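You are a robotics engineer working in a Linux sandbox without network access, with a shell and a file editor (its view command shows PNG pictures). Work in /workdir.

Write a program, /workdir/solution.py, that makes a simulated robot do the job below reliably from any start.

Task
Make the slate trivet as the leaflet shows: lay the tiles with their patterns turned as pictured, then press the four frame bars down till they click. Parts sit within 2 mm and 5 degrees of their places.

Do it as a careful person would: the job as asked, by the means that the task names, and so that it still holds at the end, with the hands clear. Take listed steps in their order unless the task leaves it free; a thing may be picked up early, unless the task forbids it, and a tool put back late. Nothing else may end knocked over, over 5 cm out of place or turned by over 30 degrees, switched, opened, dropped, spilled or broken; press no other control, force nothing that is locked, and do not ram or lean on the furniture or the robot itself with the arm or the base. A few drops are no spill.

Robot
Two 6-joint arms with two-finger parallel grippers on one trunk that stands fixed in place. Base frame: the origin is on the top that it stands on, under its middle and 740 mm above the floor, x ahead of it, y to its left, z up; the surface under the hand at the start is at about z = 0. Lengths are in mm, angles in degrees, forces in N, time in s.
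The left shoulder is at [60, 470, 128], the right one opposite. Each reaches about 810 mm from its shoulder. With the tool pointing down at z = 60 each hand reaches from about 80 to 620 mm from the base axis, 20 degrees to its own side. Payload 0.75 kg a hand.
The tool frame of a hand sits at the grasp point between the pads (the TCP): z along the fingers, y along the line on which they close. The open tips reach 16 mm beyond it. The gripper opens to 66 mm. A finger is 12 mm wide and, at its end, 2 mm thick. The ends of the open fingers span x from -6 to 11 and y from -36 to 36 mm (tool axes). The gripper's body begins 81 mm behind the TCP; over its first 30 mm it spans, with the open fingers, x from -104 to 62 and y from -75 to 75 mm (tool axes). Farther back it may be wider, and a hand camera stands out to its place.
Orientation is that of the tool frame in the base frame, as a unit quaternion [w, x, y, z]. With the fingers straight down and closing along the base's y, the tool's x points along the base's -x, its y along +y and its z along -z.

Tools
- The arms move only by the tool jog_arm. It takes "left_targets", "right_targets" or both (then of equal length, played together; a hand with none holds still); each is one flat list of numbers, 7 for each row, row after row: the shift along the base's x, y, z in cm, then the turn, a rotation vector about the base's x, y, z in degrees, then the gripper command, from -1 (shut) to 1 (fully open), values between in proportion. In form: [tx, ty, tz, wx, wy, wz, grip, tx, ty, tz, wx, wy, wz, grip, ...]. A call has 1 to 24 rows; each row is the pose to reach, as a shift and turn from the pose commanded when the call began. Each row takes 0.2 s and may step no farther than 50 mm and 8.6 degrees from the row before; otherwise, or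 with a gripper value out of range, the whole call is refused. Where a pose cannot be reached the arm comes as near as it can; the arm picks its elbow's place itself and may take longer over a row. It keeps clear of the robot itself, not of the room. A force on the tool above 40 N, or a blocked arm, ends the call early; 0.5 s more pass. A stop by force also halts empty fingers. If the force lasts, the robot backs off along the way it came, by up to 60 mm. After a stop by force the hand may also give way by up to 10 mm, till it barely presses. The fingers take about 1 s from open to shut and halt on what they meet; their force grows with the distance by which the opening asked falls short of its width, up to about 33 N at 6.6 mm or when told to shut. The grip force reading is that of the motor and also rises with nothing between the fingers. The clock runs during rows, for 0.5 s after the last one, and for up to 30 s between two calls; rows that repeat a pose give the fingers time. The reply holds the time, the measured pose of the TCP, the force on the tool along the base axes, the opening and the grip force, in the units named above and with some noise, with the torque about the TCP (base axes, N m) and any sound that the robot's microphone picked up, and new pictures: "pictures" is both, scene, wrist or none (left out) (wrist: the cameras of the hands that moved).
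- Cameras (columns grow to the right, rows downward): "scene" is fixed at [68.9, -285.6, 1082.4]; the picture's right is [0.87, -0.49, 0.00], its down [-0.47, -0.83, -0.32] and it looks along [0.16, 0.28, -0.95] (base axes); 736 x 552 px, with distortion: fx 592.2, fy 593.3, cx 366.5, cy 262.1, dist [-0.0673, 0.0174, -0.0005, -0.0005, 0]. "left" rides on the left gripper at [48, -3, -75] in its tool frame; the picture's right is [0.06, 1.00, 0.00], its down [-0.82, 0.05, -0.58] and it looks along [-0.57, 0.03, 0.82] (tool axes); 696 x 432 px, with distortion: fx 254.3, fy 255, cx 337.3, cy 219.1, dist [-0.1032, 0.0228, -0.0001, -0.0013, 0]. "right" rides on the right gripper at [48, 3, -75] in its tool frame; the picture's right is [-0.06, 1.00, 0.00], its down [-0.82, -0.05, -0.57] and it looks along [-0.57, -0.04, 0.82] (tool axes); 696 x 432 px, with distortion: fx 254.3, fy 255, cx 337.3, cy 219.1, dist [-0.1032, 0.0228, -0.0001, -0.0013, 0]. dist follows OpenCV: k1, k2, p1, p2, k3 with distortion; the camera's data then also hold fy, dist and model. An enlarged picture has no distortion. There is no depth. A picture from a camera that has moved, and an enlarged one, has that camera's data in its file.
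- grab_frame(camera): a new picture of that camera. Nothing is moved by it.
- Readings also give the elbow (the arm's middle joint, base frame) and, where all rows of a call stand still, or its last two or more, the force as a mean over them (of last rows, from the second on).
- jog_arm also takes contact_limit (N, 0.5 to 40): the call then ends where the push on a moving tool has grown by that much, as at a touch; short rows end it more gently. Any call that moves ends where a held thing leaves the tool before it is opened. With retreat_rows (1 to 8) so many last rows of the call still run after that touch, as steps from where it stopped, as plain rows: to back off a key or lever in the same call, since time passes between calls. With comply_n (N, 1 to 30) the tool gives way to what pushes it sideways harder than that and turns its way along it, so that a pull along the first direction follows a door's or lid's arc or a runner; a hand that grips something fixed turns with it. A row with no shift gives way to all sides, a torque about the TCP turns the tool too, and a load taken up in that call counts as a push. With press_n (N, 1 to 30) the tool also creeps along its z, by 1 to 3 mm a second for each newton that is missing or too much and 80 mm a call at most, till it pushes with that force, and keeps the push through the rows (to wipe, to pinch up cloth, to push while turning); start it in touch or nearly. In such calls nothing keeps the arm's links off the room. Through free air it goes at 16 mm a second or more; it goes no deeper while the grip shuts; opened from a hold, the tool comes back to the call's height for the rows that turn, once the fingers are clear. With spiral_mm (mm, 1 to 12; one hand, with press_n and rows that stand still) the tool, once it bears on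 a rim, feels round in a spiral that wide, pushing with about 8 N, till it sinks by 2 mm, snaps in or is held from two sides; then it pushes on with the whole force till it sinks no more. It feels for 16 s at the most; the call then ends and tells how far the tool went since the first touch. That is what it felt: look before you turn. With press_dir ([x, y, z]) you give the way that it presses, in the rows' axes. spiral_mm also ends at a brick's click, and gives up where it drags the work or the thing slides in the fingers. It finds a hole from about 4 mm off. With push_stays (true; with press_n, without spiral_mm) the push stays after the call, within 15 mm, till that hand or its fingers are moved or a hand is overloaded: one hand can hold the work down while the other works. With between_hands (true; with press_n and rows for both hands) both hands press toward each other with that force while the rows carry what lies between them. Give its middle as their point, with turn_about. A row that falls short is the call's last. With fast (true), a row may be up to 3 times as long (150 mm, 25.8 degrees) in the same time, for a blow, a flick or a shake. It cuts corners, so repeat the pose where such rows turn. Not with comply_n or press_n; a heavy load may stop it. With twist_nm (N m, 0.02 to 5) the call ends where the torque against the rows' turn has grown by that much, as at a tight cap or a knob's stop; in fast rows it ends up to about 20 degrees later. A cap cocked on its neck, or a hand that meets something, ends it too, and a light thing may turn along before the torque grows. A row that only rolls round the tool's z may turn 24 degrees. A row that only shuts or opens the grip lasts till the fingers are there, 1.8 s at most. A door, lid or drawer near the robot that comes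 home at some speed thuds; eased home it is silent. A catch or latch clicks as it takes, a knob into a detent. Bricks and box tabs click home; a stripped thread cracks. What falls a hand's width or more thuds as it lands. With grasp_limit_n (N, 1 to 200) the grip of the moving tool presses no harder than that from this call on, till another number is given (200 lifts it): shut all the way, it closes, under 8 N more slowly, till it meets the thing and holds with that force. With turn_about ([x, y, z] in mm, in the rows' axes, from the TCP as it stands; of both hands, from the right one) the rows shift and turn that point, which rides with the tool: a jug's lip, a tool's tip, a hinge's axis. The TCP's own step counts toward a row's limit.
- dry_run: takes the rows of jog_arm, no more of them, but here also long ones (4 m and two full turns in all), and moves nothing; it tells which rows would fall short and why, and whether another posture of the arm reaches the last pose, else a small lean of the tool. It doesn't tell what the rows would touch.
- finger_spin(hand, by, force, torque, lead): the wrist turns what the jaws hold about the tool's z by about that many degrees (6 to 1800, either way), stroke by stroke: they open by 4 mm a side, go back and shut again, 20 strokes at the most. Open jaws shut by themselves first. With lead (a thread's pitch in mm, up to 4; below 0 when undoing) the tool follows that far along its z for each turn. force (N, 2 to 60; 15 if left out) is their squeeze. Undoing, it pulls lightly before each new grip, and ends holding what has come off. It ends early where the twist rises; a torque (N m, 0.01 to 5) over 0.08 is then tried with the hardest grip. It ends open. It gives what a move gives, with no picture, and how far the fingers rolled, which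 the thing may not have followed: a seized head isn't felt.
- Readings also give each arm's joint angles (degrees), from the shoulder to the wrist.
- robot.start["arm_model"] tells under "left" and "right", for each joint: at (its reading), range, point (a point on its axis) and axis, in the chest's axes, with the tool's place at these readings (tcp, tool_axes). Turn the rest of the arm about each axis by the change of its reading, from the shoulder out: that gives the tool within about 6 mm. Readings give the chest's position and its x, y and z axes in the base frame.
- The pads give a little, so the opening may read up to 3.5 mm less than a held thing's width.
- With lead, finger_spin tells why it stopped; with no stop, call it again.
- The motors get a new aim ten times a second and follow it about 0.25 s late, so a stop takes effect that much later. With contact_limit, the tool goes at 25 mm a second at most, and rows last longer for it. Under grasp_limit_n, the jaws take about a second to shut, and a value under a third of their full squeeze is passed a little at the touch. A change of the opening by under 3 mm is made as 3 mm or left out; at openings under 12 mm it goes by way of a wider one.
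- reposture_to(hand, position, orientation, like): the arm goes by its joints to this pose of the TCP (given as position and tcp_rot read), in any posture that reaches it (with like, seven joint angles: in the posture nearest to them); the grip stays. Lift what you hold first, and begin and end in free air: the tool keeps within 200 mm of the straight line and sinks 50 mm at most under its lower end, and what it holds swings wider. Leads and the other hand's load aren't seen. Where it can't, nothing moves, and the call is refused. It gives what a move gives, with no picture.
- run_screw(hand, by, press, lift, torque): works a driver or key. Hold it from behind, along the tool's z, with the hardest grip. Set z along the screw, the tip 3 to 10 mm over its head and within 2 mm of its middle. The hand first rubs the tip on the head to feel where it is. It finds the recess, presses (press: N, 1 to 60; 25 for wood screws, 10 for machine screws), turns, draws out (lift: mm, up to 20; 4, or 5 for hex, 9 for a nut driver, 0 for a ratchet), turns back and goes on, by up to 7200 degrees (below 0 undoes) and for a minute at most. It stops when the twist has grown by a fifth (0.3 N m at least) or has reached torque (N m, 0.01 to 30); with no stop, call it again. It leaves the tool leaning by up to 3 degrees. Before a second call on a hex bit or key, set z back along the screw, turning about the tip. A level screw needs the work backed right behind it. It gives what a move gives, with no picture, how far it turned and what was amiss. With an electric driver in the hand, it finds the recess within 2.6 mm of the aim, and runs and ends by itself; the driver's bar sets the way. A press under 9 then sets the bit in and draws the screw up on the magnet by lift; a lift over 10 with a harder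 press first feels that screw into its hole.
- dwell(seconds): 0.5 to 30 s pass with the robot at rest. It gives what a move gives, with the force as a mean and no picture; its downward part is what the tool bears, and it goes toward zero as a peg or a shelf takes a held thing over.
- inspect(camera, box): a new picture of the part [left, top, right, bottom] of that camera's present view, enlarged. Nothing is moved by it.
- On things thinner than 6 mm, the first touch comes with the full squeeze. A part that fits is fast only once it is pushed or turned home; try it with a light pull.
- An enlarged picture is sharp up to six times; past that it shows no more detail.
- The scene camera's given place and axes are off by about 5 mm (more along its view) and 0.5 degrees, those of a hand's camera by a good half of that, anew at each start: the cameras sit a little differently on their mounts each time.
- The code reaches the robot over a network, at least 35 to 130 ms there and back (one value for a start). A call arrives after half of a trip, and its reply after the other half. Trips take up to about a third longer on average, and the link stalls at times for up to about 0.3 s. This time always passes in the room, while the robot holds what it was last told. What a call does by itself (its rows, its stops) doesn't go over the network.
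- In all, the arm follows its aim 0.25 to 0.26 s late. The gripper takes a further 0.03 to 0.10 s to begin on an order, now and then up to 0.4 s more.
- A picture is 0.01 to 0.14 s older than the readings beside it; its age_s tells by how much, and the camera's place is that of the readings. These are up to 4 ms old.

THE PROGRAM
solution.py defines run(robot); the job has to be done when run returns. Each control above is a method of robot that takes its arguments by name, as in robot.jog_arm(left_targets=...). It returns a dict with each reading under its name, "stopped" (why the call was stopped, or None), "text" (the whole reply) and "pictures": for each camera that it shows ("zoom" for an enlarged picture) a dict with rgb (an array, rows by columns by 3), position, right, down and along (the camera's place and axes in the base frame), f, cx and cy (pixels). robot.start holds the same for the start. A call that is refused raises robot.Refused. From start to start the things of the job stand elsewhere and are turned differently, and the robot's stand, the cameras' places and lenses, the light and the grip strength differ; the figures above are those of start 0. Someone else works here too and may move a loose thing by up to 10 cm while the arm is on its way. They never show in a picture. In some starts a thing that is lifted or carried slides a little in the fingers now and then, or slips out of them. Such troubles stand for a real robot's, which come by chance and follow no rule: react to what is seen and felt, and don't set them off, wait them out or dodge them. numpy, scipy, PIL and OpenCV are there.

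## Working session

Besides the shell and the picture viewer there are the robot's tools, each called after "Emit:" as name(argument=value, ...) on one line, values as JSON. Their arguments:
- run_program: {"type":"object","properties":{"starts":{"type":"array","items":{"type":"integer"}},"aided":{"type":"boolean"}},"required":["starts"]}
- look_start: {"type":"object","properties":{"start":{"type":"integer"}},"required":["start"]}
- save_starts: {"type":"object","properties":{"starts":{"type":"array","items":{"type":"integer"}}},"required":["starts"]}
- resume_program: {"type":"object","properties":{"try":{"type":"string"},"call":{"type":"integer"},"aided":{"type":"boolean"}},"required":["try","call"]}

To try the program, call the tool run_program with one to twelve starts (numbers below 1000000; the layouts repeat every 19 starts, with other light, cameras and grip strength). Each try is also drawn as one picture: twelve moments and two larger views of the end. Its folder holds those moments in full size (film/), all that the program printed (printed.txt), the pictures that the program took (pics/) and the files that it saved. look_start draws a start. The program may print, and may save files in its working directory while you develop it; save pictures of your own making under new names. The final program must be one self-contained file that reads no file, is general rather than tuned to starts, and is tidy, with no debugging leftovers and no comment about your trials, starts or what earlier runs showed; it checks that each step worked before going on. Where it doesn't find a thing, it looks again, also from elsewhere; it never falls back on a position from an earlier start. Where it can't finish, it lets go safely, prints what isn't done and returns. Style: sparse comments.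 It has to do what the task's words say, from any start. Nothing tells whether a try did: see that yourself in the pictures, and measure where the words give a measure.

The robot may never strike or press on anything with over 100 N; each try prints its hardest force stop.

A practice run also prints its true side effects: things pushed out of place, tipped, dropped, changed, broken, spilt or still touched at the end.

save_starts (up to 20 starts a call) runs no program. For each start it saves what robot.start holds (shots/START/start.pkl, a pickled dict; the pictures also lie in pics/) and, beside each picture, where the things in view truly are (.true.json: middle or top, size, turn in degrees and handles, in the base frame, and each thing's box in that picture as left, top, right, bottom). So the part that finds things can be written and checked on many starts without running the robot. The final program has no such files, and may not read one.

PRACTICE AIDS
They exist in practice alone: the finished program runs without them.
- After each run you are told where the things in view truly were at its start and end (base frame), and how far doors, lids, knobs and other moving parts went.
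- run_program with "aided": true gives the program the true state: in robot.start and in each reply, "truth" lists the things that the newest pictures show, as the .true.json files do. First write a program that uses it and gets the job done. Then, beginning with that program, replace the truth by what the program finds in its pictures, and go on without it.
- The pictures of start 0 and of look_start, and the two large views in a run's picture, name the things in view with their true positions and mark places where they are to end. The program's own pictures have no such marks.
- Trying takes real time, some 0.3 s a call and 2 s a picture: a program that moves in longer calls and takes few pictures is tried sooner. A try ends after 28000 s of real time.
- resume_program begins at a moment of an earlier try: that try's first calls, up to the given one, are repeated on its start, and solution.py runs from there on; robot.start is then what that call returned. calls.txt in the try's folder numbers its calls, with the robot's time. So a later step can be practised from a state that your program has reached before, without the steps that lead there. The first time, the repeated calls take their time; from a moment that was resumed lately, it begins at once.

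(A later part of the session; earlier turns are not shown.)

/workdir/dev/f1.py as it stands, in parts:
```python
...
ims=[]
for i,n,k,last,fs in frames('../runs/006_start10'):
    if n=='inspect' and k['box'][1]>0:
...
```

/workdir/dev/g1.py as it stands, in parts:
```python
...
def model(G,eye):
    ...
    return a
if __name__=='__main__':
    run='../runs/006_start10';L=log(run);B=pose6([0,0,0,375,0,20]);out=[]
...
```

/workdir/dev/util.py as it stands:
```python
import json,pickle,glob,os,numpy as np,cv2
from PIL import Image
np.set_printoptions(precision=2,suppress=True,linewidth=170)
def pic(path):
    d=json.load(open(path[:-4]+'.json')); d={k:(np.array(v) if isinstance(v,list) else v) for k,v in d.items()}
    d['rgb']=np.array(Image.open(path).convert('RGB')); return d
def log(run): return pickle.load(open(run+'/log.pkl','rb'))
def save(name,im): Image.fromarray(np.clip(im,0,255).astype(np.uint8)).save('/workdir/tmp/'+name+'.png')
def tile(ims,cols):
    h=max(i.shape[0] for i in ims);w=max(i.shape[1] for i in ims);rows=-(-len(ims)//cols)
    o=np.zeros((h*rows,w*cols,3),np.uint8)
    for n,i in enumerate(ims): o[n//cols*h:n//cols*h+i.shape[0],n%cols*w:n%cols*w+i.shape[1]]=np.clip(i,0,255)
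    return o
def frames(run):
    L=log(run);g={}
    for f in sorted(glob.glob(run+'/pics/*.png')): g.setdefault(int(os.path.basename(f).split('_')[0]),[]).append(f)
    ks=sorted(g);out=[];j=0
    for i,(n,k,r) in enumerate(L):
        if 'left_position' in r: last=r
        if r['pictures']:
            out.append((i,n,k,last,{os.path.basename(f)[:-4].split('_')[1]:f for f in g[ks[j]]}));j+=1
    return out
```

View /workdir/tmp/a.png

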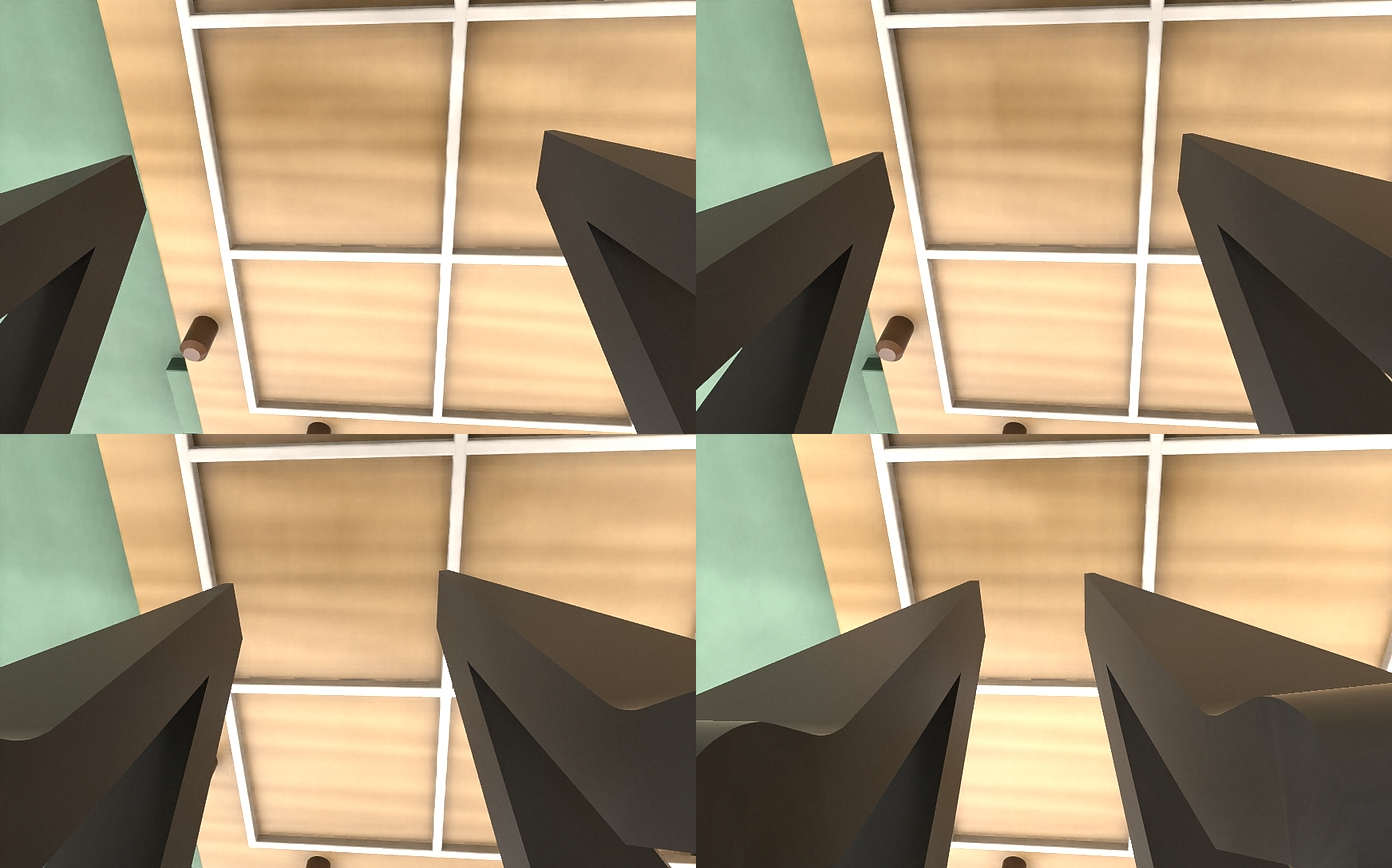

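```bash
cd /workdir/dev; cat > p1.py <<'E'
"""Lays the tiles of the slate trivet and presses its frame bars home.

Every part is found in pictures by fitting its edges. The hand cameras measure the
part and the base together, so that the soft arms' errors drop out.
"""
import itertools

import cv2
import numpy as np
from scipy.spatial.transform import Rotation

X, Y, Z = np.eye(3)


# ---------------------------------------------------------------- poses

def pose(turn=(0, 0, 0), shift=(0, 0, 0)):
    """4x4 pose from a rotation vector in degrees and a shift in mm."""
    T = np.eye(4)
    T[:3, :3] = cv2.Rodrigues(np.radians(np.asarray(turn, float)))[0]
    T[:3, 3] = shift
    return T


def shifted(x=0.0, y=0.0, z=0.0):
    return pose(shift=(x, y, z))


def inv(T):
    U = np.eye(4)
    U[:3, :3] = T[:3, :3].T
    U[:3, 3] = -T[:3, :3].T @ T[:3, 3]
    return U


def apply(T, points):
    return np.asarray(points, float) @ T[:3, :3].T + T[:3, 3]


def turn_of(T):
    return Rotation.from_matrix(T[:3, :3]).as_rotvec(degrees=True)


def gap(A, B):
    """Turn and shift, in the common frame's axes, that lead from pose A to pose B."""
    return turn_of(B[:3, :3] @ A[:3, :3].T), B[:3, 3] - A[:3, 3]


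def about(point, turn, shift=(0, 0, 0)):
    return pose(shift=np.add(point, shift)) @ pose(turn) @ pose(shift=np.negative(point))


def heading(T):
    return np.degrees(np.arctan2(T[1, 0], T[0, 0]))


def lean(T):
    return np.degrees(np.arccos(np.clip(T[2, 2], -1, 1)))


def wrap(angle, period=360.0):
    return (angle + period / 2) % period - period / 2


def length(v):
    return np.linalg.norm(v, axis=-1)


def unit(v):
    return v / (length(v)[..., None] + 1e-12)

E
cat > p2.py <<'E'

# ---------------------------------------------------------------- edge fitting

class View:
    """One picture with its lens; `given` is the camera's pose as the robot reports it."""

    def __init__(self, picture):
        self.rgb = cv2.GaussianBlur(picture["rgb"].astype(np.float32), (0, 0), 0.7)
        self.size = np.array(self.rgb.shape[1::-1])
        self.focal = np.array([picture["f"], picture.get("fy", picture["f"])])
        self.centre = np.array([picture["cx"], picture["cy"]])
        self.dist = picture.get("dist")
        u, _, vt = np.linalg.svd(np.stack([picture[k] for k in ("right", "down", "along")], 1))
        self.given = pose(shift=picture["position"])
        self.given[:3, :3] = u @ vt
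        self.clear = np.ones(self.rgb.shape[:2], np.uint8)

    def pixels(self, points):
        xy = np.clip(points[..., :2] / np.maximum(points[..., 2:], 1.0), -20, 20)
        if self.dist is not None:
            k1, k2, p1, p2, k3 = self.dist
            x, y = xy[..., 0], xy[..., 1]
            r = x * x + y * y
            g = 1 + r * (k1 + r * (k2 + r * k3))
            xy = np.stack([x * g + 2 * p1 * x * y + p2 * (r + 2 * x * x),
                           y * g + 2 * p2 * x * y + p1 * (r + 2 * y * y)], -1)
        return np.clip(xy * self.focal + self.centre, -2e4, 2e4)

    def colours(self, uv):
        maps = uv.reshape(len(uv), -1, 2).astype(np.float32)
        out = cv2.remap(self.rgb, maps, None, cv2.INTER_LINEAR, borderMode=cv2.BORDER_REPLICATE)
        return out.reshape(*uv.shape[:-1], 3)

    def shows(self, uv):
        inside = ((uv > 2) & (uv < self.size - 3)).all(-1)
        at = np.clip(np.rint(uv), 0, self.size - 1).astype(int)
        return inside & (self.clear[at[..., 1], at[..., 0]] > 0)

    def cover(self, points, margin):
        """Marks the outline of these points (camera frame), grown by margin px, as hidden."""
        hull = cv2.convexHull(np.rint(self.pixels(points)).astype(np.int32))
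        cv2.fillConvexPoly(self.clear, hull, 0)
        cv2.polylines(self.clear, [hull], True, 0, max(1, int(2 * margin)))


ANY, DARK, LIGHT = np.zeros(3), np.full(3, -0.58), np.full(3, 0.58)
WHITE, WOOD = np.array([0.0, 0.35, 0.94]), np.array([0.9, -0.3, -0.3])


def edge(a, b, outward, step, colour=ANY, weight=1.0):
    """Short pieces of the line a-b: middle, half span, outward side, colour step inward, weight."""
    a, b = np.asarray(a, float), np.asarray(b, float)
    n = max(1, int(round(length(b - a) / step)))
    middles = a + (np.arange(n)[:, None] + 0.5) / n * (b - a)
    rest = np.r_[0.45 * (b - a) / n, outward, colour, weight]
    return np.hstack([middles, np.tile(rest, (n, 1))])


def unhidden(points, eye, boxes, margin=0.6):
    """Which points the eye sees past the boxes, each given as (pose, size)."""
    seen = np.ones(len(points), bool)
    for T, size in boxes:
        start = apply(inv(T), eye)
        ray = apply(inv(T), points) - start
        ray[abs(ray) < 1e-9] = 1e-9
        half = np.asarray(size) / 2 + margin
        a, b = (-half - start) / ray, (half - start) / ray
        near, far = np.minimum(a, b).max(1), np.maximum(a, b).min(1)
        seen &= ~((near < far) & (near < 1) & (far > 0))
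    return seen


def edge_peaks(view, middle, span, normal, colour, reach, count):
    """Offsets along each normal, and strengths, of the sharpest colour steps within reach."""
    offsets = np.arange(-np.ceil(reach.max()) - 2, np.ceil(reach.max()) + 2.1)
    line = middle[:, None] + offsets[:, None] * normal[:, None]
    strip = line[:, None] + np.linspace(-1, 1, 7)[:, None, None] * span[:, None, None]
    profile = view.colours(strip).mean(1)
    step = profile[:, :-2] - profile[:, 2:]
    signed = (step * colour[:, None]).sum(2)
    slope = np.where(colour.any(1)[:, None], signed, length(step))
    level = profile[:, 1:-1].mean(2)
    slope = slope * (130 / (level + 30)) ** 0.5
    a, b, c = slope[:, :-2], slope[:, 1:-1], slope[:, 2:]
    where = offsets[2:-2] + 0.5 * (a - c) / np.minimum(a - 2 * b + c, -1e-6)
    peak = (b >= a) & (b > c) & (abs(where) <= reach[:, None]) & view.shows(line[:, 2:-2])
    height = np.where(peak, np.maximum(b - 4, 0), 0)
    best = np.argsort(-height, 1)[:, :count]
    height = np.take_along_axis(height, best, 1)
    return np.clip(np.take_along_axis(where, best, 1), -999, 999), height / (height + 14)


class Fit:
    """A fitted pose, the share of its edges that the picture bears out, and its spread."""

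    def __init__(self, T, support=0.0, pieces=0, spread=None, score=0.0):
        self.T, self.support, self.pieces, self.score = T, support, pieces, score
        self.spread = np.full(6, 99.0) if spread is None else spread


def fit(view, T, model, doubt, pivot=(0, 0, 0), boxes=(), tries=150):
    """Fits a model's pose T in the camera frame, starting from many guesses at once.

    model(eye) gives the edges seen from eye. doubt is the spread of T: turns about the
    pivot and shifts, in the model's axes. boxes (camera frame) may hide edges.
    """
    doubt = np.asarray(doubt, float)
    rng = np.random.default_rng(0)
    moved, result = np.zeros(6), Fit(T)
    for scale, starts in ((1.0, tries), (0.25, tries // 4), (0.0, 1)):
        now = T @ about(pivot, moved[:3], moved[3:])
        pieces = model(inv(now)[:3, 3])
        points = apply(now, pieces[:, :3])
        middle = view.pixels(points)
        span = view.pixels(apply(now, pieces[:, :3] + pieces[:, 3:6])) - middle
        keep = (points[:, 2] > 25) & (length(span) > 0.8) & unhidden(points, np.zeros(3), boxes)
        keep &= view.shows(middle + span) & view.shows(middle - span)
        if keep.sum() < 8:
            return Fit(now)
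        pieces, middle, span = pieces[keep], middle[keep], span[keep]
        normal = unit(span) @ np.array([[0.0, 1.0], [-1.0, 0.0]])
        outward = view.pixels(apply(now, pieces[:, :3] + 0.5 * pieces[:, 6:9])) - middle
        normal *= np.where((normal * outward).sum(1) < 0, -1, 1)[:, None]
        J = np.stack([((view.pixels(apply(T @ about(pivot, d[:3], d[3:]), pieces[:, :3])) - middle)
                       * normal).sum(1) / 0.01 for d in moved + 0.01 * np.eye(6)], 1)
        sway = np.minimum(scale * length(J * doubt), 28.0)
        where, strength = edge_peaks(view, middle, span, normal, pieces[:, 9:12],
                                     2.5 * sway + 3.0, 6 if scale else 2)
        weight = pieces[:, 12]
        guesses = rng.normal(size=(starts, 6)) * doubt * scale
        guesses[0] = 0
        widths = np.geomspace(np.full(len(J), 0.8), 0.8 + 0.45 * sway, 12 if scale else 5)[::-1]
        for width in widths:
            miss = where - (guesses @ J.T)[..., None]
            near = strength * np.exp(-0.5 * (miss / width[:, None]) ** 2)
            share = near / (near.sum(2, keepdims=True) + 0.15)
            trust = share.sum(2) * weight / width ** 2
            pull = (share * miss).sum(2) * weight / width ** 2
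            stiffness = np.einsum("sn,ni,nj->sij", trust, J, J, optimize=True) + np.diag(doubt ** -2.0)
            push = pull @ J - (guesses + moved) / doubt ** 2
            guesses = guesses + np.linalg.solve(stiffness, push[..., None])[..., 0]
        miss = where - (guesses @ J.T)[..., None]
        near = (strength * np.exp(-0.5 * (miss / (1.0 + 0.04 * sway[:, None])) ** 2)).max(2)
        scores = np.log1p(near / 0.15) @ weight - 0.5 * (((guesses + moved) / doubt) ** 2).sum(1)
        best = scores.argmax()
        moved = moved + guesses[best]
        result = Fit(T @ about(pivot, moved[:3], moved[3:]),
                     (near[best] > 0.15) @ weight / weight.sum(), len(J),
                     np.sqrt(np.diag(np.linalg.inv(stiffness[best]))), scores[best])
        result.dbg = (pieces, middle, normal, where, strength, miss[best], near[best])  # DEV
    return result

E
cat > g3.py <<'E'
from util import *
for f in ('p1','p2'): exec(open(f'/workdir/dev/{f}.py').read())
G=dict(rw=2.2,rh=2.5,L=245.,W=191.,pr=3.48,lx=87.2,ly=87.,sx=50.,sy=114.,th=8.)
def basemodel(G,eye):
    E=[]
    for ax,(n,m) in enumerate(((3,4),(4,3))):
        u,v=np.eye(3)[ax],np.eye(3)[1-ax]
        for i in range(n+1):
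            for s in(-1,1):
                z=0 if (eye[ax]-(i-n/2)*52-s*1.1)*s>0 else G['rh']
                for j in range(m):
                    c=u*((i-n/2)*52+s*G['rw']/2)+v*(j-(m-1)/2)*52+Z*z
                    E.append(edge(c-21*v,c+21*v,s*u+(Z*0.5 if z else 0),10,WHITE))
        for s in(-1,1):
            c=s*u*(G['W'],G['L'])[ax]/2;r=(95,68)[ax]
            far=(eye[ax]-s*(95,122)[ax])*s<0
            if far: E.append(edge(c-r*v,c+r*v,s*u,10,WOOD,0.99))
            else: E.append(edge(c-r*v-Z*G['th'],c+r*v-Z*G['th'],s*u,10,WOOD,0.98))
    for a in(-1,1):
        for b in(-1,1):
            for c in(np.array([a*G['lx'],b*G['ly'],0]),np.array([a*G['sx'],b*G['sy'],0])):
                t=unit(np.cross(Z,eye-c))
                for s in(-1,1): E.append(edge(c+s*t*G['pr']+Z*1,c+s*t*G['pr']+Z*7,s*t,3,DARK,0.97))
    return np.vstack(E)
def crude(v):
    y=int(v.centre[1]-75/254.3*v.focal[1]);v.clear[max(y,0):]=0
def show(v,f,rgb=None):
    a=np.clip(v.rgb,0,255).astype(np.uint8).copy() if rgb is None else rgb
    if not hasattr(f,'dbg'): return a
    pieces,near=f.dbg[0],f.dbg[6]
    for uv,n in zip(v.pixels(apply(f.T,pieces[:,:3])),near):
        cv2.circle(a,(int(uv[0]*16),int(uv[1]*16)),20,(0,0,255) if n>.15 else (255,0,0),-1,cv2.LINE_AA,4)
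    return a
def bundle(V,model,G,keys,doubt,its=4,prior=None):
    for it in range(its):
        rows=[];n=len(V)
        for j,v in enumerate(V):
            f=fit(v[0],v[1],lambda e:model(G,e,*v[2:]),doubt,tries=8);v[1]=f.T
            eye=inv(f.T)[:3,3];full=model(G,eye,*v[2:]);pieces,middle,normal,where,strength,miss,near=f.dbg
            idx=length(full[None,:,:3]-pieces[:,None,:3]).argmin(1)
            k=(strength*np.exp(-.5*(miss/2)**2)).argmax(1);r=np.arange(len(k));tgt=middle+where[r,k][:,None]*normal;ok=strength[r,k]>.2
            res=lambda T,g:((v[0].pixels(apply(T,model(g,eye,*v[2:])[idx,:3]))-tgt)*normal).sum(1)[ok]
            r0=res(f.T,G);A=np.zeros((len(r0),6*n+len(keys)))
            for a in range(6): d=np.eye(6)[a]*1e-3;A[:,6*j+a]=(res(f.T@pose(d[:3],d[3:]),G)-r0)/1e-3
            for a,kk in enumerate(keys): A[:,6*n+a]=(res(f.T,{**G,kk:G[kk]+1e-3})-r0)/1e-3
            rows.append((A,r0))
        A=np.vstack([r[0] for r in rows]);r=np.concatenate([r[1] for r in rows]);x=np.zeros(A.shape[1])
        for _ in range(12):
            w=1/(1+((r+A@x)/.8)**2);x=np.linalg.solve((A.T*w)@A+1e-3*np.eye(len(x)),-(A.T*w)@r)
        for j,v in enumerate(V): v[1]=v[1]@pose(x[6*j:6*j+3],x[6*j+3:6*j+6])
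        for j,k in enumerate(keys): G[k]+=x[6*n+j]
        print({k:round(float(v),2) for k,v in G.items()},len(r),np.median(abs(r+A@x)).round(3))
if __name__=='__main__':
    B=shifted(375,0,20);out=[];V=[]
    for i,n,k,last,fs in frames('../runs/006_start10'):
        if n!='inspect' or k['box'][1]>0: continue
        v=View(pic(fs['zoom']));crude(v);h=k['camera'];tcp=np.array(last[h+'_position'])
        f=fit(v,inv(v.given)@B,lambda e:basemodel(G,e),[3.5,3.5,3.5,6,6,6],pivot=apply(inv(B),tcp))
        E=B@inv(f.T)@inv(v.given)
        print(i,h,turn_of(E),apply(E,tcp)-tcp,f.pieces,round(f.support,2),end=' | ' if len(out)%2==0 else '\n')
        out.append((i,h,v,f,last))
        if f.support>.6 and f.pieces>90: V.append([v,f.T])
    print(len(V))
    bundle(V[::2],basemodel,G,list(G),[.3,.3,.3,.5,.5,.5])
E
time python3 g3.py
```

```text
4 right [-0.54 -0.61 -2.26] [-5.06  0.81 -1.83] 145 0.88 | 7 right [ 0.33  0.44 -2.07] [-2.75 -1.34 -3.07] 113 0.92
10 right [-0.48  1.32 -2.07] [-1.92 -0.14 -3.23] 76 0.95 | 12 right [-0.31  2.54 -2.27] [ 0.57  2.29 -5.37] 59 0.97
14 right [-0.25 -4.38 -2.11] [-8.97  0.08 -9.38] 44 0.86 | 16 right [ 0.78  0.23 -1.8 ] [-4.28 -1.39 -2.84] 74 0.93
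18 right [-1.11 -0.73 -2.1 ] [-4.9  -1.03 -2.19] 96 0.93 | 20 right [ 0.83 -1.07 -1.91] [-4.29 -1.63 -3.36] 75 0.87
22 right [-2.48 -0.96 -1.75] [-4.83  1.46 -4.79] 26 1.0 | 24 right [-3.48  2.75 -2.82] [ 1.91 -8.69 -5.89] 55 0.91
26 right [ 0.34  0.34 -2.11] [-3.66 -0.88 -2.43] 79 0.96 | 28 right [ 0.4  -1.21 -2.25] [-7.26 -0.45 -2.54] 101 1.0
30 right [ 0.92  0.43 -2.  ] [-3.8  -3.96 -5.37] 88 0.92 | 32 right [-2.47 -2.95 -1.5 ] [-6.79  2.98 -2.58] 31 1.0
34 right [-2.22 -1.9  -1.56] [-5.75  2.32 -2.53] 69 0.9 | 36 right [-1.11 -1.39 -2.13] [-5.45  1.34 -1.85] 121 0.95
38 right [-2.31 -0.94 -2.15] [-6.18  3.89 -4.62] 88 0.93 | 40 right [ 0.16 -1.05 -1.83] [-5.67 -0.28 -3.96] 24 1.0
42 right [-0.81  0.49 -2.16] [-3.92  1.95 -2.46] 121 0.91 | 44 right [-0.06 -1.43 -2.11] [-5.65 -1.33 -4.01] 75 0.96
46 right [ 1.11  2.79 -2.04] [-2.38 -1.02 -1.94] 48 0.85 | 48 right [ 0.25 -3.14 -2.3 ] [-9.29 -0.82 -2.04] 102 0.95
51 right [-0.    1.19 -1.83] [-2.87 -0.73 -3.3 ] 52 0.9 | 53 right [-0.01  1.37 -1.86] [-2.81 -0.59 -3.59] 54 0.93
55 right [-0.15  1.67 -1.91] [-2.61 -0.55 -3.3 ] 58 0.93 | 57 right [-0.49 -0.65 -2.16] [-4.54 -0.26 -1.71] 57 0.95
59 right [-0.61 -0.57 -2.25] [-4.49 -0.35 -1.8 ] 53 0.94 | 61 right [-0.52 -1.01 -2.19] [-4.88 -0.06 -1.75] 51 0.92
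63 right [-0.35  0.88 -1.81] [-3.41 -0.21 -3.1 ] 50 0.82 | 65 right [-0.17  2.56 -1.93] [-2.26 -0.57 -4.6 ] 50 0.88
67 right [-0.25  2.34 -1.92] [-2.04 -0.33 -4.22] 52 0.92 | 69 right [-0.55  0.96 -1.88] [-2.92  0.03 -3.16] 62 0.92
71 right [-0.29  2.41 -1.92] [-1.89 -0.41 -4.37] 53 0.91 | 73 right [-0.21  2.45 -1.94] [-1.86 -0.21 -4.37] 51 0.9
75 right [-0.24  2.37 -1.91] [-2.12 -0.45 -4.48] 51 0.9 | 77 right [-1.92 -0.87 -2.02] [-3.75  0.6  -2.9 ] 40 0.87
79 right [-0.24  0.67 -1.87] [-3.27 -0.21 -3.12] 49 0.92 | 96 left [ 4.98 -1.45 -2.24] [ 5.88  6.34 -3.85] 131 0.89
99 left [ 5.57 -7.91 -3.41] [ 1.01  8.8  -2.48] 40 0.88 | 102 left [ 6.87 -6.71 -2.86] [-1.84  4.63 -5.83] 78 0.81
104 left [ 5.25 -4.43 -2.88] [ 2.79  7.69 -5.46] 66 0.97 | 106 left [ 4.54 -3.83 -3.11] [ 0.22  5.88 -4.6 ] 34 1.0
108 left [ 3.95 -0.53 -3.3 ] [ 6.89 10.56 -4.02] 76 0.88 | 110 left [ 4.14 -1.26 -3.26] [-3.25 13.94 -5.33] 83 0.92
112 left [ 8.51 -0.54 -4.01] [ 1.41 -4.65 -8.35] 52 1.0 | 114 left [ 3.34 -1.84 -1.86] [-3.41 13.19  0.29] 119 0.8
116 left [ 2.16 -7.6  -4.59] [-0.95  6.07 -1.52] 38 1.0 | 118 left [ 4.78 -1.38 -2.87] [ 4.62  8.96 -3.92] 62 1.0
120 left [ 4.01 -0.97 -3.38] [  2.13  11.18 -10.07] 100 0.9 | 122 left [ 6.5  -2.43 -3.23] [ 5.52  1.91 -4.42] 57 0.79
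124 left [ 4.94 -2.98 -3.02] [ 2.48  2.86 -4.23] 94 1.0 | 126 left [ 5.67 -1.99 -3.05] [ 1.96 -3.03 -6.43] 101 0.89
128 left [ 5.7  -2.8  -3.73] [-1.24 -2.44 -9.41] 80 0.97 | 130 left [ 6.79 -2.49 -4.12] [ 0.93 11.92 -0.52] 38 0.81
132 left [ 8.17 -1.13 -2.  ] [ -7.4    8.16 -16.46] 53 0.91 | 134 left [ 4.56 -0.83 -3.36] [ 7.55  4.32 -3.66] 42 0.95
136 left [ 5.05 -2.78 -3.29] [-2.81 13.26 -8.95] 84 0.93 | 138 left [ 6.16 -1.75 -1.6 ] [-0.05 -4.32 -8.02] 87 0.97
140 left [ 3.2  -0.37 -4.61] [ -1.37  14.86 -10.84] 73 0.9 | 143 left [ 6.06 -0.81 -3.44] [ 6.17  7.   -5.23] 43 0.89
145 left [ 6.28 -1.23 -3.55] [ 6.18  6.77 -4.65] 39 0.92 | 147 left [ 6.25 -1.06 -3.53] [ 6.21  6.93 -4.94] 42 0.88
149 left [ 6.13 -0.77 -3.45] [ 6.4   7.06 -4.89] 41 0.95 | 151 left [ 6.22 -0.97 -3.51] [ 6.35  6.77 -4.91] 44 0.93
153 left [ 6.48 -1.41 -3.64] [ 5.57  6.85 -4.81] 36 0.92 | 155 left [ 6.63 -1.27 -3.62] [ 6.03  7.04 -4.53] 34 0.88
157 left [ 3.1  -1.86 -3.73] [3.87 6.43 3.37] 38 0.77 | 159 left [ 3.11 -1.75 -3.73] [3.76 6.84 3.26] 42 0.76
161 left [ 6.75 -1.33 -3.64] [ 6.4   6.74 -4.25] 35 0.89 | 163 left [ 6.82 -1.44 -3.63] [ 6.02  7.22 -4.26] 33 0.82
165 left [ 3.08 -1.88 -3.75] [3.53 6.71 4.18] 41 0.76 | 167 left [ 6.75 -1.34 -3.63] [ 6.36  6.43 -4.15] 37 0.86
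169 left [ 6.98 -1.39 -3.55] [ 6.27  5.93 -3.85] 37 0.84 | 171 left [ 6.86 -1.27 -3.61] [ 6.4   6.03 -4.45] 37 0.84
12
{'rw': 2.45, 'rh': 0.38, 'L': 243.98, 'W': 191.79, 'pr': 3.44, 'lx': 88.43, 'ly': 86.01, 'sx': 50.59, 'sy': 114.4, 'th': 17.56} 648 0.13
{'rw': 2.44, 'rh': 0.44, 'L': 243.85, 'W': 192.06, 'pr': 3.49, 'lx': 88.43, 'ly': 86.01, 'sx': 50.59, 'sy': 114.37, 'th': 19.75} 670 0.156
{'rw': 2.44, 'rh': 0.46, 'L': 243.9, 'W': 192.16, 'pr': 3.49, 'lx': 88.43, 'ly': 86.02, 'sx': 50.59, 'sy': 114.38, 'th': 19.68} 668 0.152
{'rw': 2.44, 'rh': 0.46, 'L': 243.96, 'W': 192.23, 'pr': 3.49, 'lx': 88.43, 'ly': 86.02, 'sx': 50.59, 'sy': 114.38, 'th': 19.47} 668 0.151
real	0m11.232s
user	0m9.251s
sys	0m0.575s
```

```bash
cd /workdir/dev; python3 - <<'E'
s=open('g3.py').read()
s=s.replace("""                z=0 if (eye[ax]-(i-n/2)*52-s*1.1)*s>0 else G['rh']
                for j in range(m):
                    c=u*((i-n/2)*52+s*G['rw']/2)+v*(j-(m-1)/2)*52+Z*z
                    E.append(edge(c-21*v,c+21*v,s*u+(Z*0.5 if z else 0),10,WHITE))""","""                side=(eye[ax]-(i-n/2)*52)*s/eye[2]
                for j in range(m):
                    c=u*((i-n/2)*52+s*G['rw']/2)+v*(j-(m-1)/2)*52
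                    if side<0.02 or side>0.35: E.append(edge(c-21*v+Z*G['rh'],c+21*v+Z*G['rh'],s*u,10,WHITE))
                    if side>0.35: E.append(edge(c-21*v,c+21*v,s*u,10,WHITE,.5))""")
s=s.replace("G=dict(rw=2.2,rh=2.5,L=245.,W=191.,pr=3.48,lx=87.2,ly=87.,sx=50.,sy=114.,th=8.)","G=dict(rw=2.44,rh=2.5,L=245.,W=193.,pr=3.5,lx=88.4,ly=86.,sx=50.6,sy=114.4,th=8.)")
s=s.replace("        print(i,h,turn_of(E)","        if 0:print(i,h,turn_of(E)").replace("if f.support>.6 and f.pieces>90","if f.support>.7 and f.pieces>70").replace("V[::2]","V")
s+="""    ims=[]
    for v,T in V[1:9:2]:
        f=fit(v,T,lambda e:basemodel(G,e),[.3]*6);ims.append(show(v,f))
    save('a',tile(ims,2))
"""
open('g3.py','w').write(s)
E
time python3 g3.py
```

```text
19
{'rw': 2.49, 'rh': 0.49, 'L': 243.78, 'W': 192.2, 'pr': 3.45, 'lx': 88.42, 'ly': 86.06, 'sx': 50.59, 'sy': 114.38, 'th': 17.28} 1623 0.165
{'rw': 2.51, 'rh': 0.15, 'L': 243.76, 'W': 192.23, 'pr': 3.48, 'lx': 88.45, 'ly': 86.11, 'sx': 50.58, 'sy': 114.42, 'th': 17.26} 1655 0.132
{'rw': 2.52, 'rh': 0.12, 'L': 243.79, 'W': 192.27, 'pr': 3.48, 'lx': 88.46, 'ly': 86.12, 'sx': 50.57, 'sy': 114.42, 'th': 17.21} 1656 0.128
{'rw': 2.52, 'rh': 0.11, 'L': 243.79, 'W': 192.26, 'pr': 3.48, 'lx': 88.46, 'ly': 86.11, 'sx': 50.57, 'sy': 114.42, 'th': 17.24} 1656 0.128
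real	0m16.577s
user	0m15.845s
sys	0m0.334s
```

View /workdir/tmp/a.png

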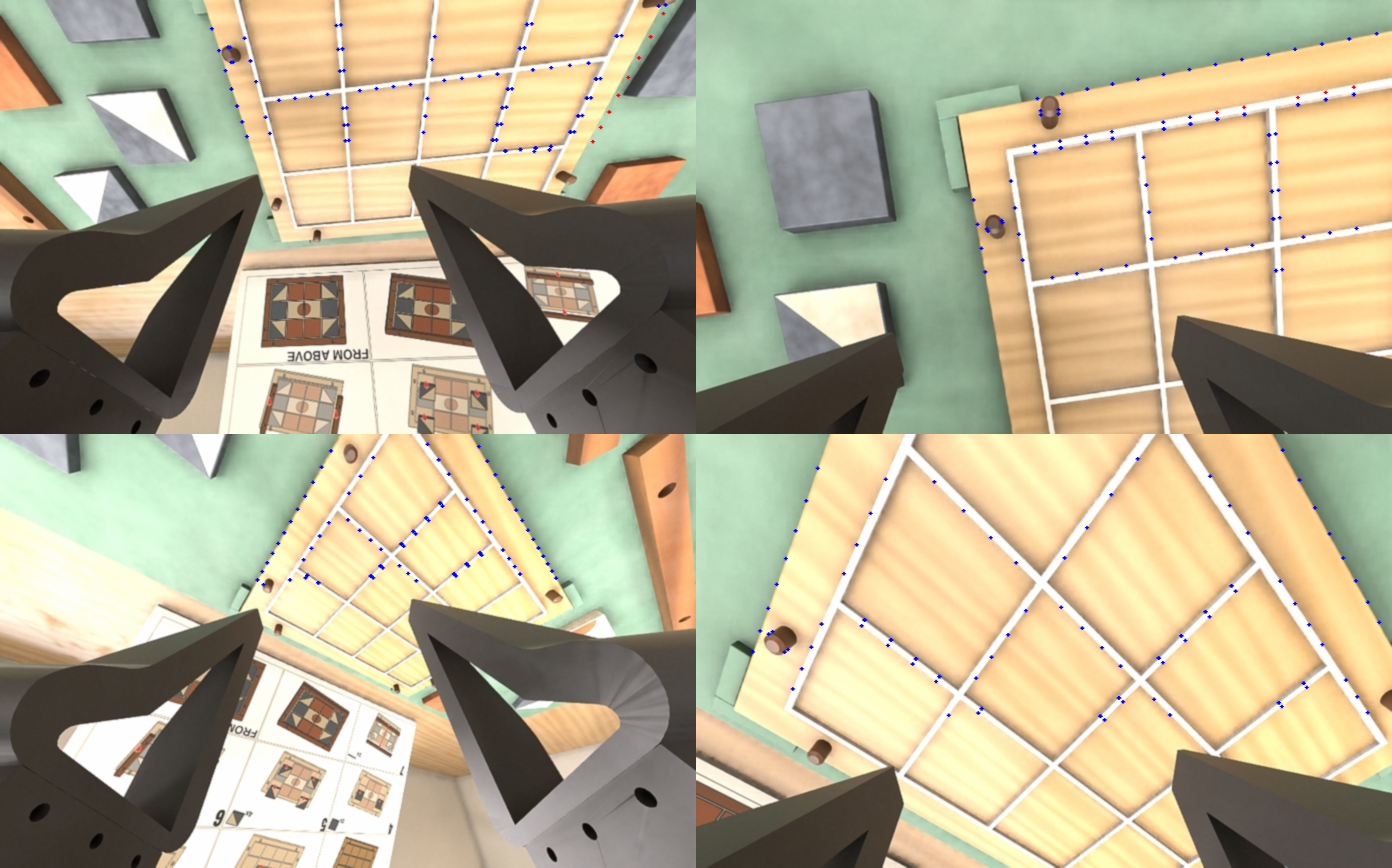

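```bash
cd /workdir/dev; cat > g4.py <<'E'
from g3 import *
G.update(dict(rw=2.5,rh=2.0,L=244.,W=192.,pr=3.5,lx=88.5,ly=86.1,sx=50.6,sy=114.5,th=8))
B=shifted(375,100,20);ims=[]
for i,n,k,last,fs in frames('../runs/004_start7'):
    if i not in (9,12): continue
    v=View(pic(fs['zoom']));tcp=np.array(last['left_position'])
    f=fit(v,inv(v.given)@B,lambda e:basemodel(G,e),[3.5,3.5,3.5,6,6,6],pivot=apply(inv(B),tcp),tries=600)
    E=B@inv(f.T)@inv(v.given);print(turn_of(E),apply(E,tcp)-tcp,f.support,inv(f.T)[:3,3])
    a=pic(fs['zoom'])['rgb'];S=3;a=cv2.resize(a,None,fx=S,fy=S,interpolation=cv2.INTER_CUBIC)
    def dot(P,c):
        for uv in v.pixels(apply(f.T,np.array(P,float))): cv2.circle(a,(int((uv[0]*S+1)*16),int((uv[1]*S+1)*16)),24,c,-1,cv2.LINE_AA,4)
    for y in(0,52,104):
        for x in np.arange(-70,70,6):
            for s in(-1,1): dot([[x,y+s*1.25,2]],(255,0,0));dot([[x+2,y+s*1.25,0]],(0,0,255));dot([[x+4,y+s*1.25,-1]],(0,128,0))
    for z,c in((0,(0,0,255)),(8,(0,255,0)),(10,(255,0,0))):
        for cx,cy in((-88.5,86.1),(-50.6,114.5)):
            dot([[cx+(3.5 if z<9 else 2.3)*np.cos(t),cy+(3.5 if z<9 else 2.3)*np.sin(t),z] for t in np.arange(0,6.28,.4)],c)
    ims.append(a[300:900,1300:2000] if i==9 else a[500:1100,1350:2050])
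save('a',tile(ims,2))
E
python3 g4.py
```

```text
[-1.66 -0.57  6.96] [-10.64  -5.44   2.14] 0.7956989247311828 [-60.09  15.71 112.46]
[ 1.33 -3.18  6.75] [-9.82 -4.3   0.74] 0.9177675033025099 [-70.65  51.06 123.3 ]
```

View /workdir/tmp/a.png

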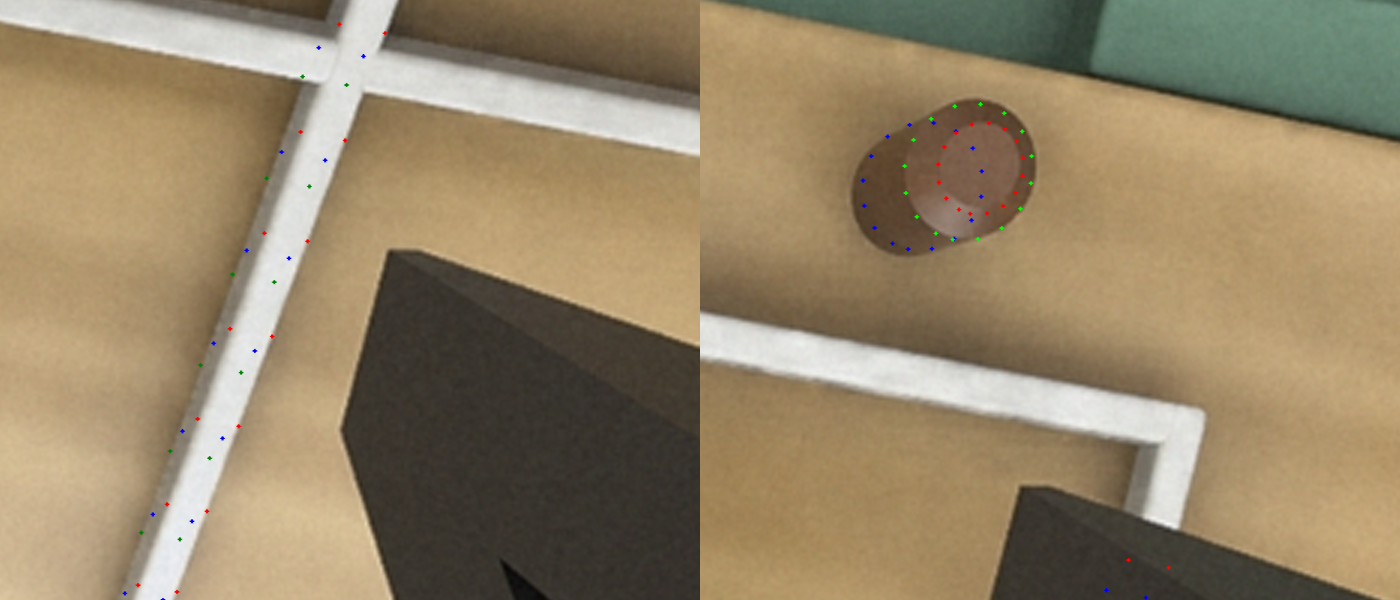

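```bash
cd /workdir/dev; python3 - <<'E'
s=open('g3.py').read()
s=s.replace("""                    if side<0.02 or side>0.35: E.append(edge(c-21*v+Z*G['rh'],c+21*v+Z*G['rh'],s*u,10,WHITE))
                    if side>0.35: E.append(edge(c-21*v,c+21*v,s*u,10,WHITE,.5))""","""                    E.append(edge(c-21*v+Z*3,c+21*v+Z*3,s*u,10,WHITE,1 if side<0 else .5))""")
s=s.replace("G=dict(rw=2.44,rh=2.5,L=245.,W=193.,pr=3.5,lx=88.4,ly=86.,sx=50.6,sy=114.4,th=8.)","G=dict(rw=2.4,L=245.,W=193.,pr=3.5,lx=88.5,ly=86.5,sx=50.6,sy=114.5)")
s=s.replace("""            else: E.append(edge(c-r*v-Z*G['th'],c+r*v-Z*G['th'],s*u,10,WOOD,0.98))
""","")
s=s.replace("y=int(v.centre[1]-75/254.3*v.focal[1])","y=int(v.centre[1]-68/254.3*v.focal[1])")
open('g3.py','w').write(s)
E
time python3 g3.py
```

```text
27
{'rw': 2.48, 'L': 244.94, 'W': 193.09, 'pr': 3.45, 'lx': 88.43, 'ly': 86.02, 'sx': 50.63, 'sy': 114.38} 2669 0.1
{'rw': 2.49, 'L': 244.93, 'W': 193.09, 'pr': 3.45, 'lx': 88.43, 'ly': 86.01, 'sx': 50.64, 'sy': 114.37} 2672 0.094
{'rw': 2.49, 'L': 244.93, 'W': 193.09, 'pr': 3.45, 'lx': 88.43, 'ly': 86.01, 'sx': 50.64, 'sy': 114.36} 2670 0.094
{'rw': 2.49, 'L': 244.93, 'W': 193.09, 'pr': 3.45, 'lx': 88.43, 'ly': 86.01, 'sx': 50.64, 'sy': 114.36} 2672 0.094
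real	0m20.712s
user	0m16.481s
sys	0m0.344s
```

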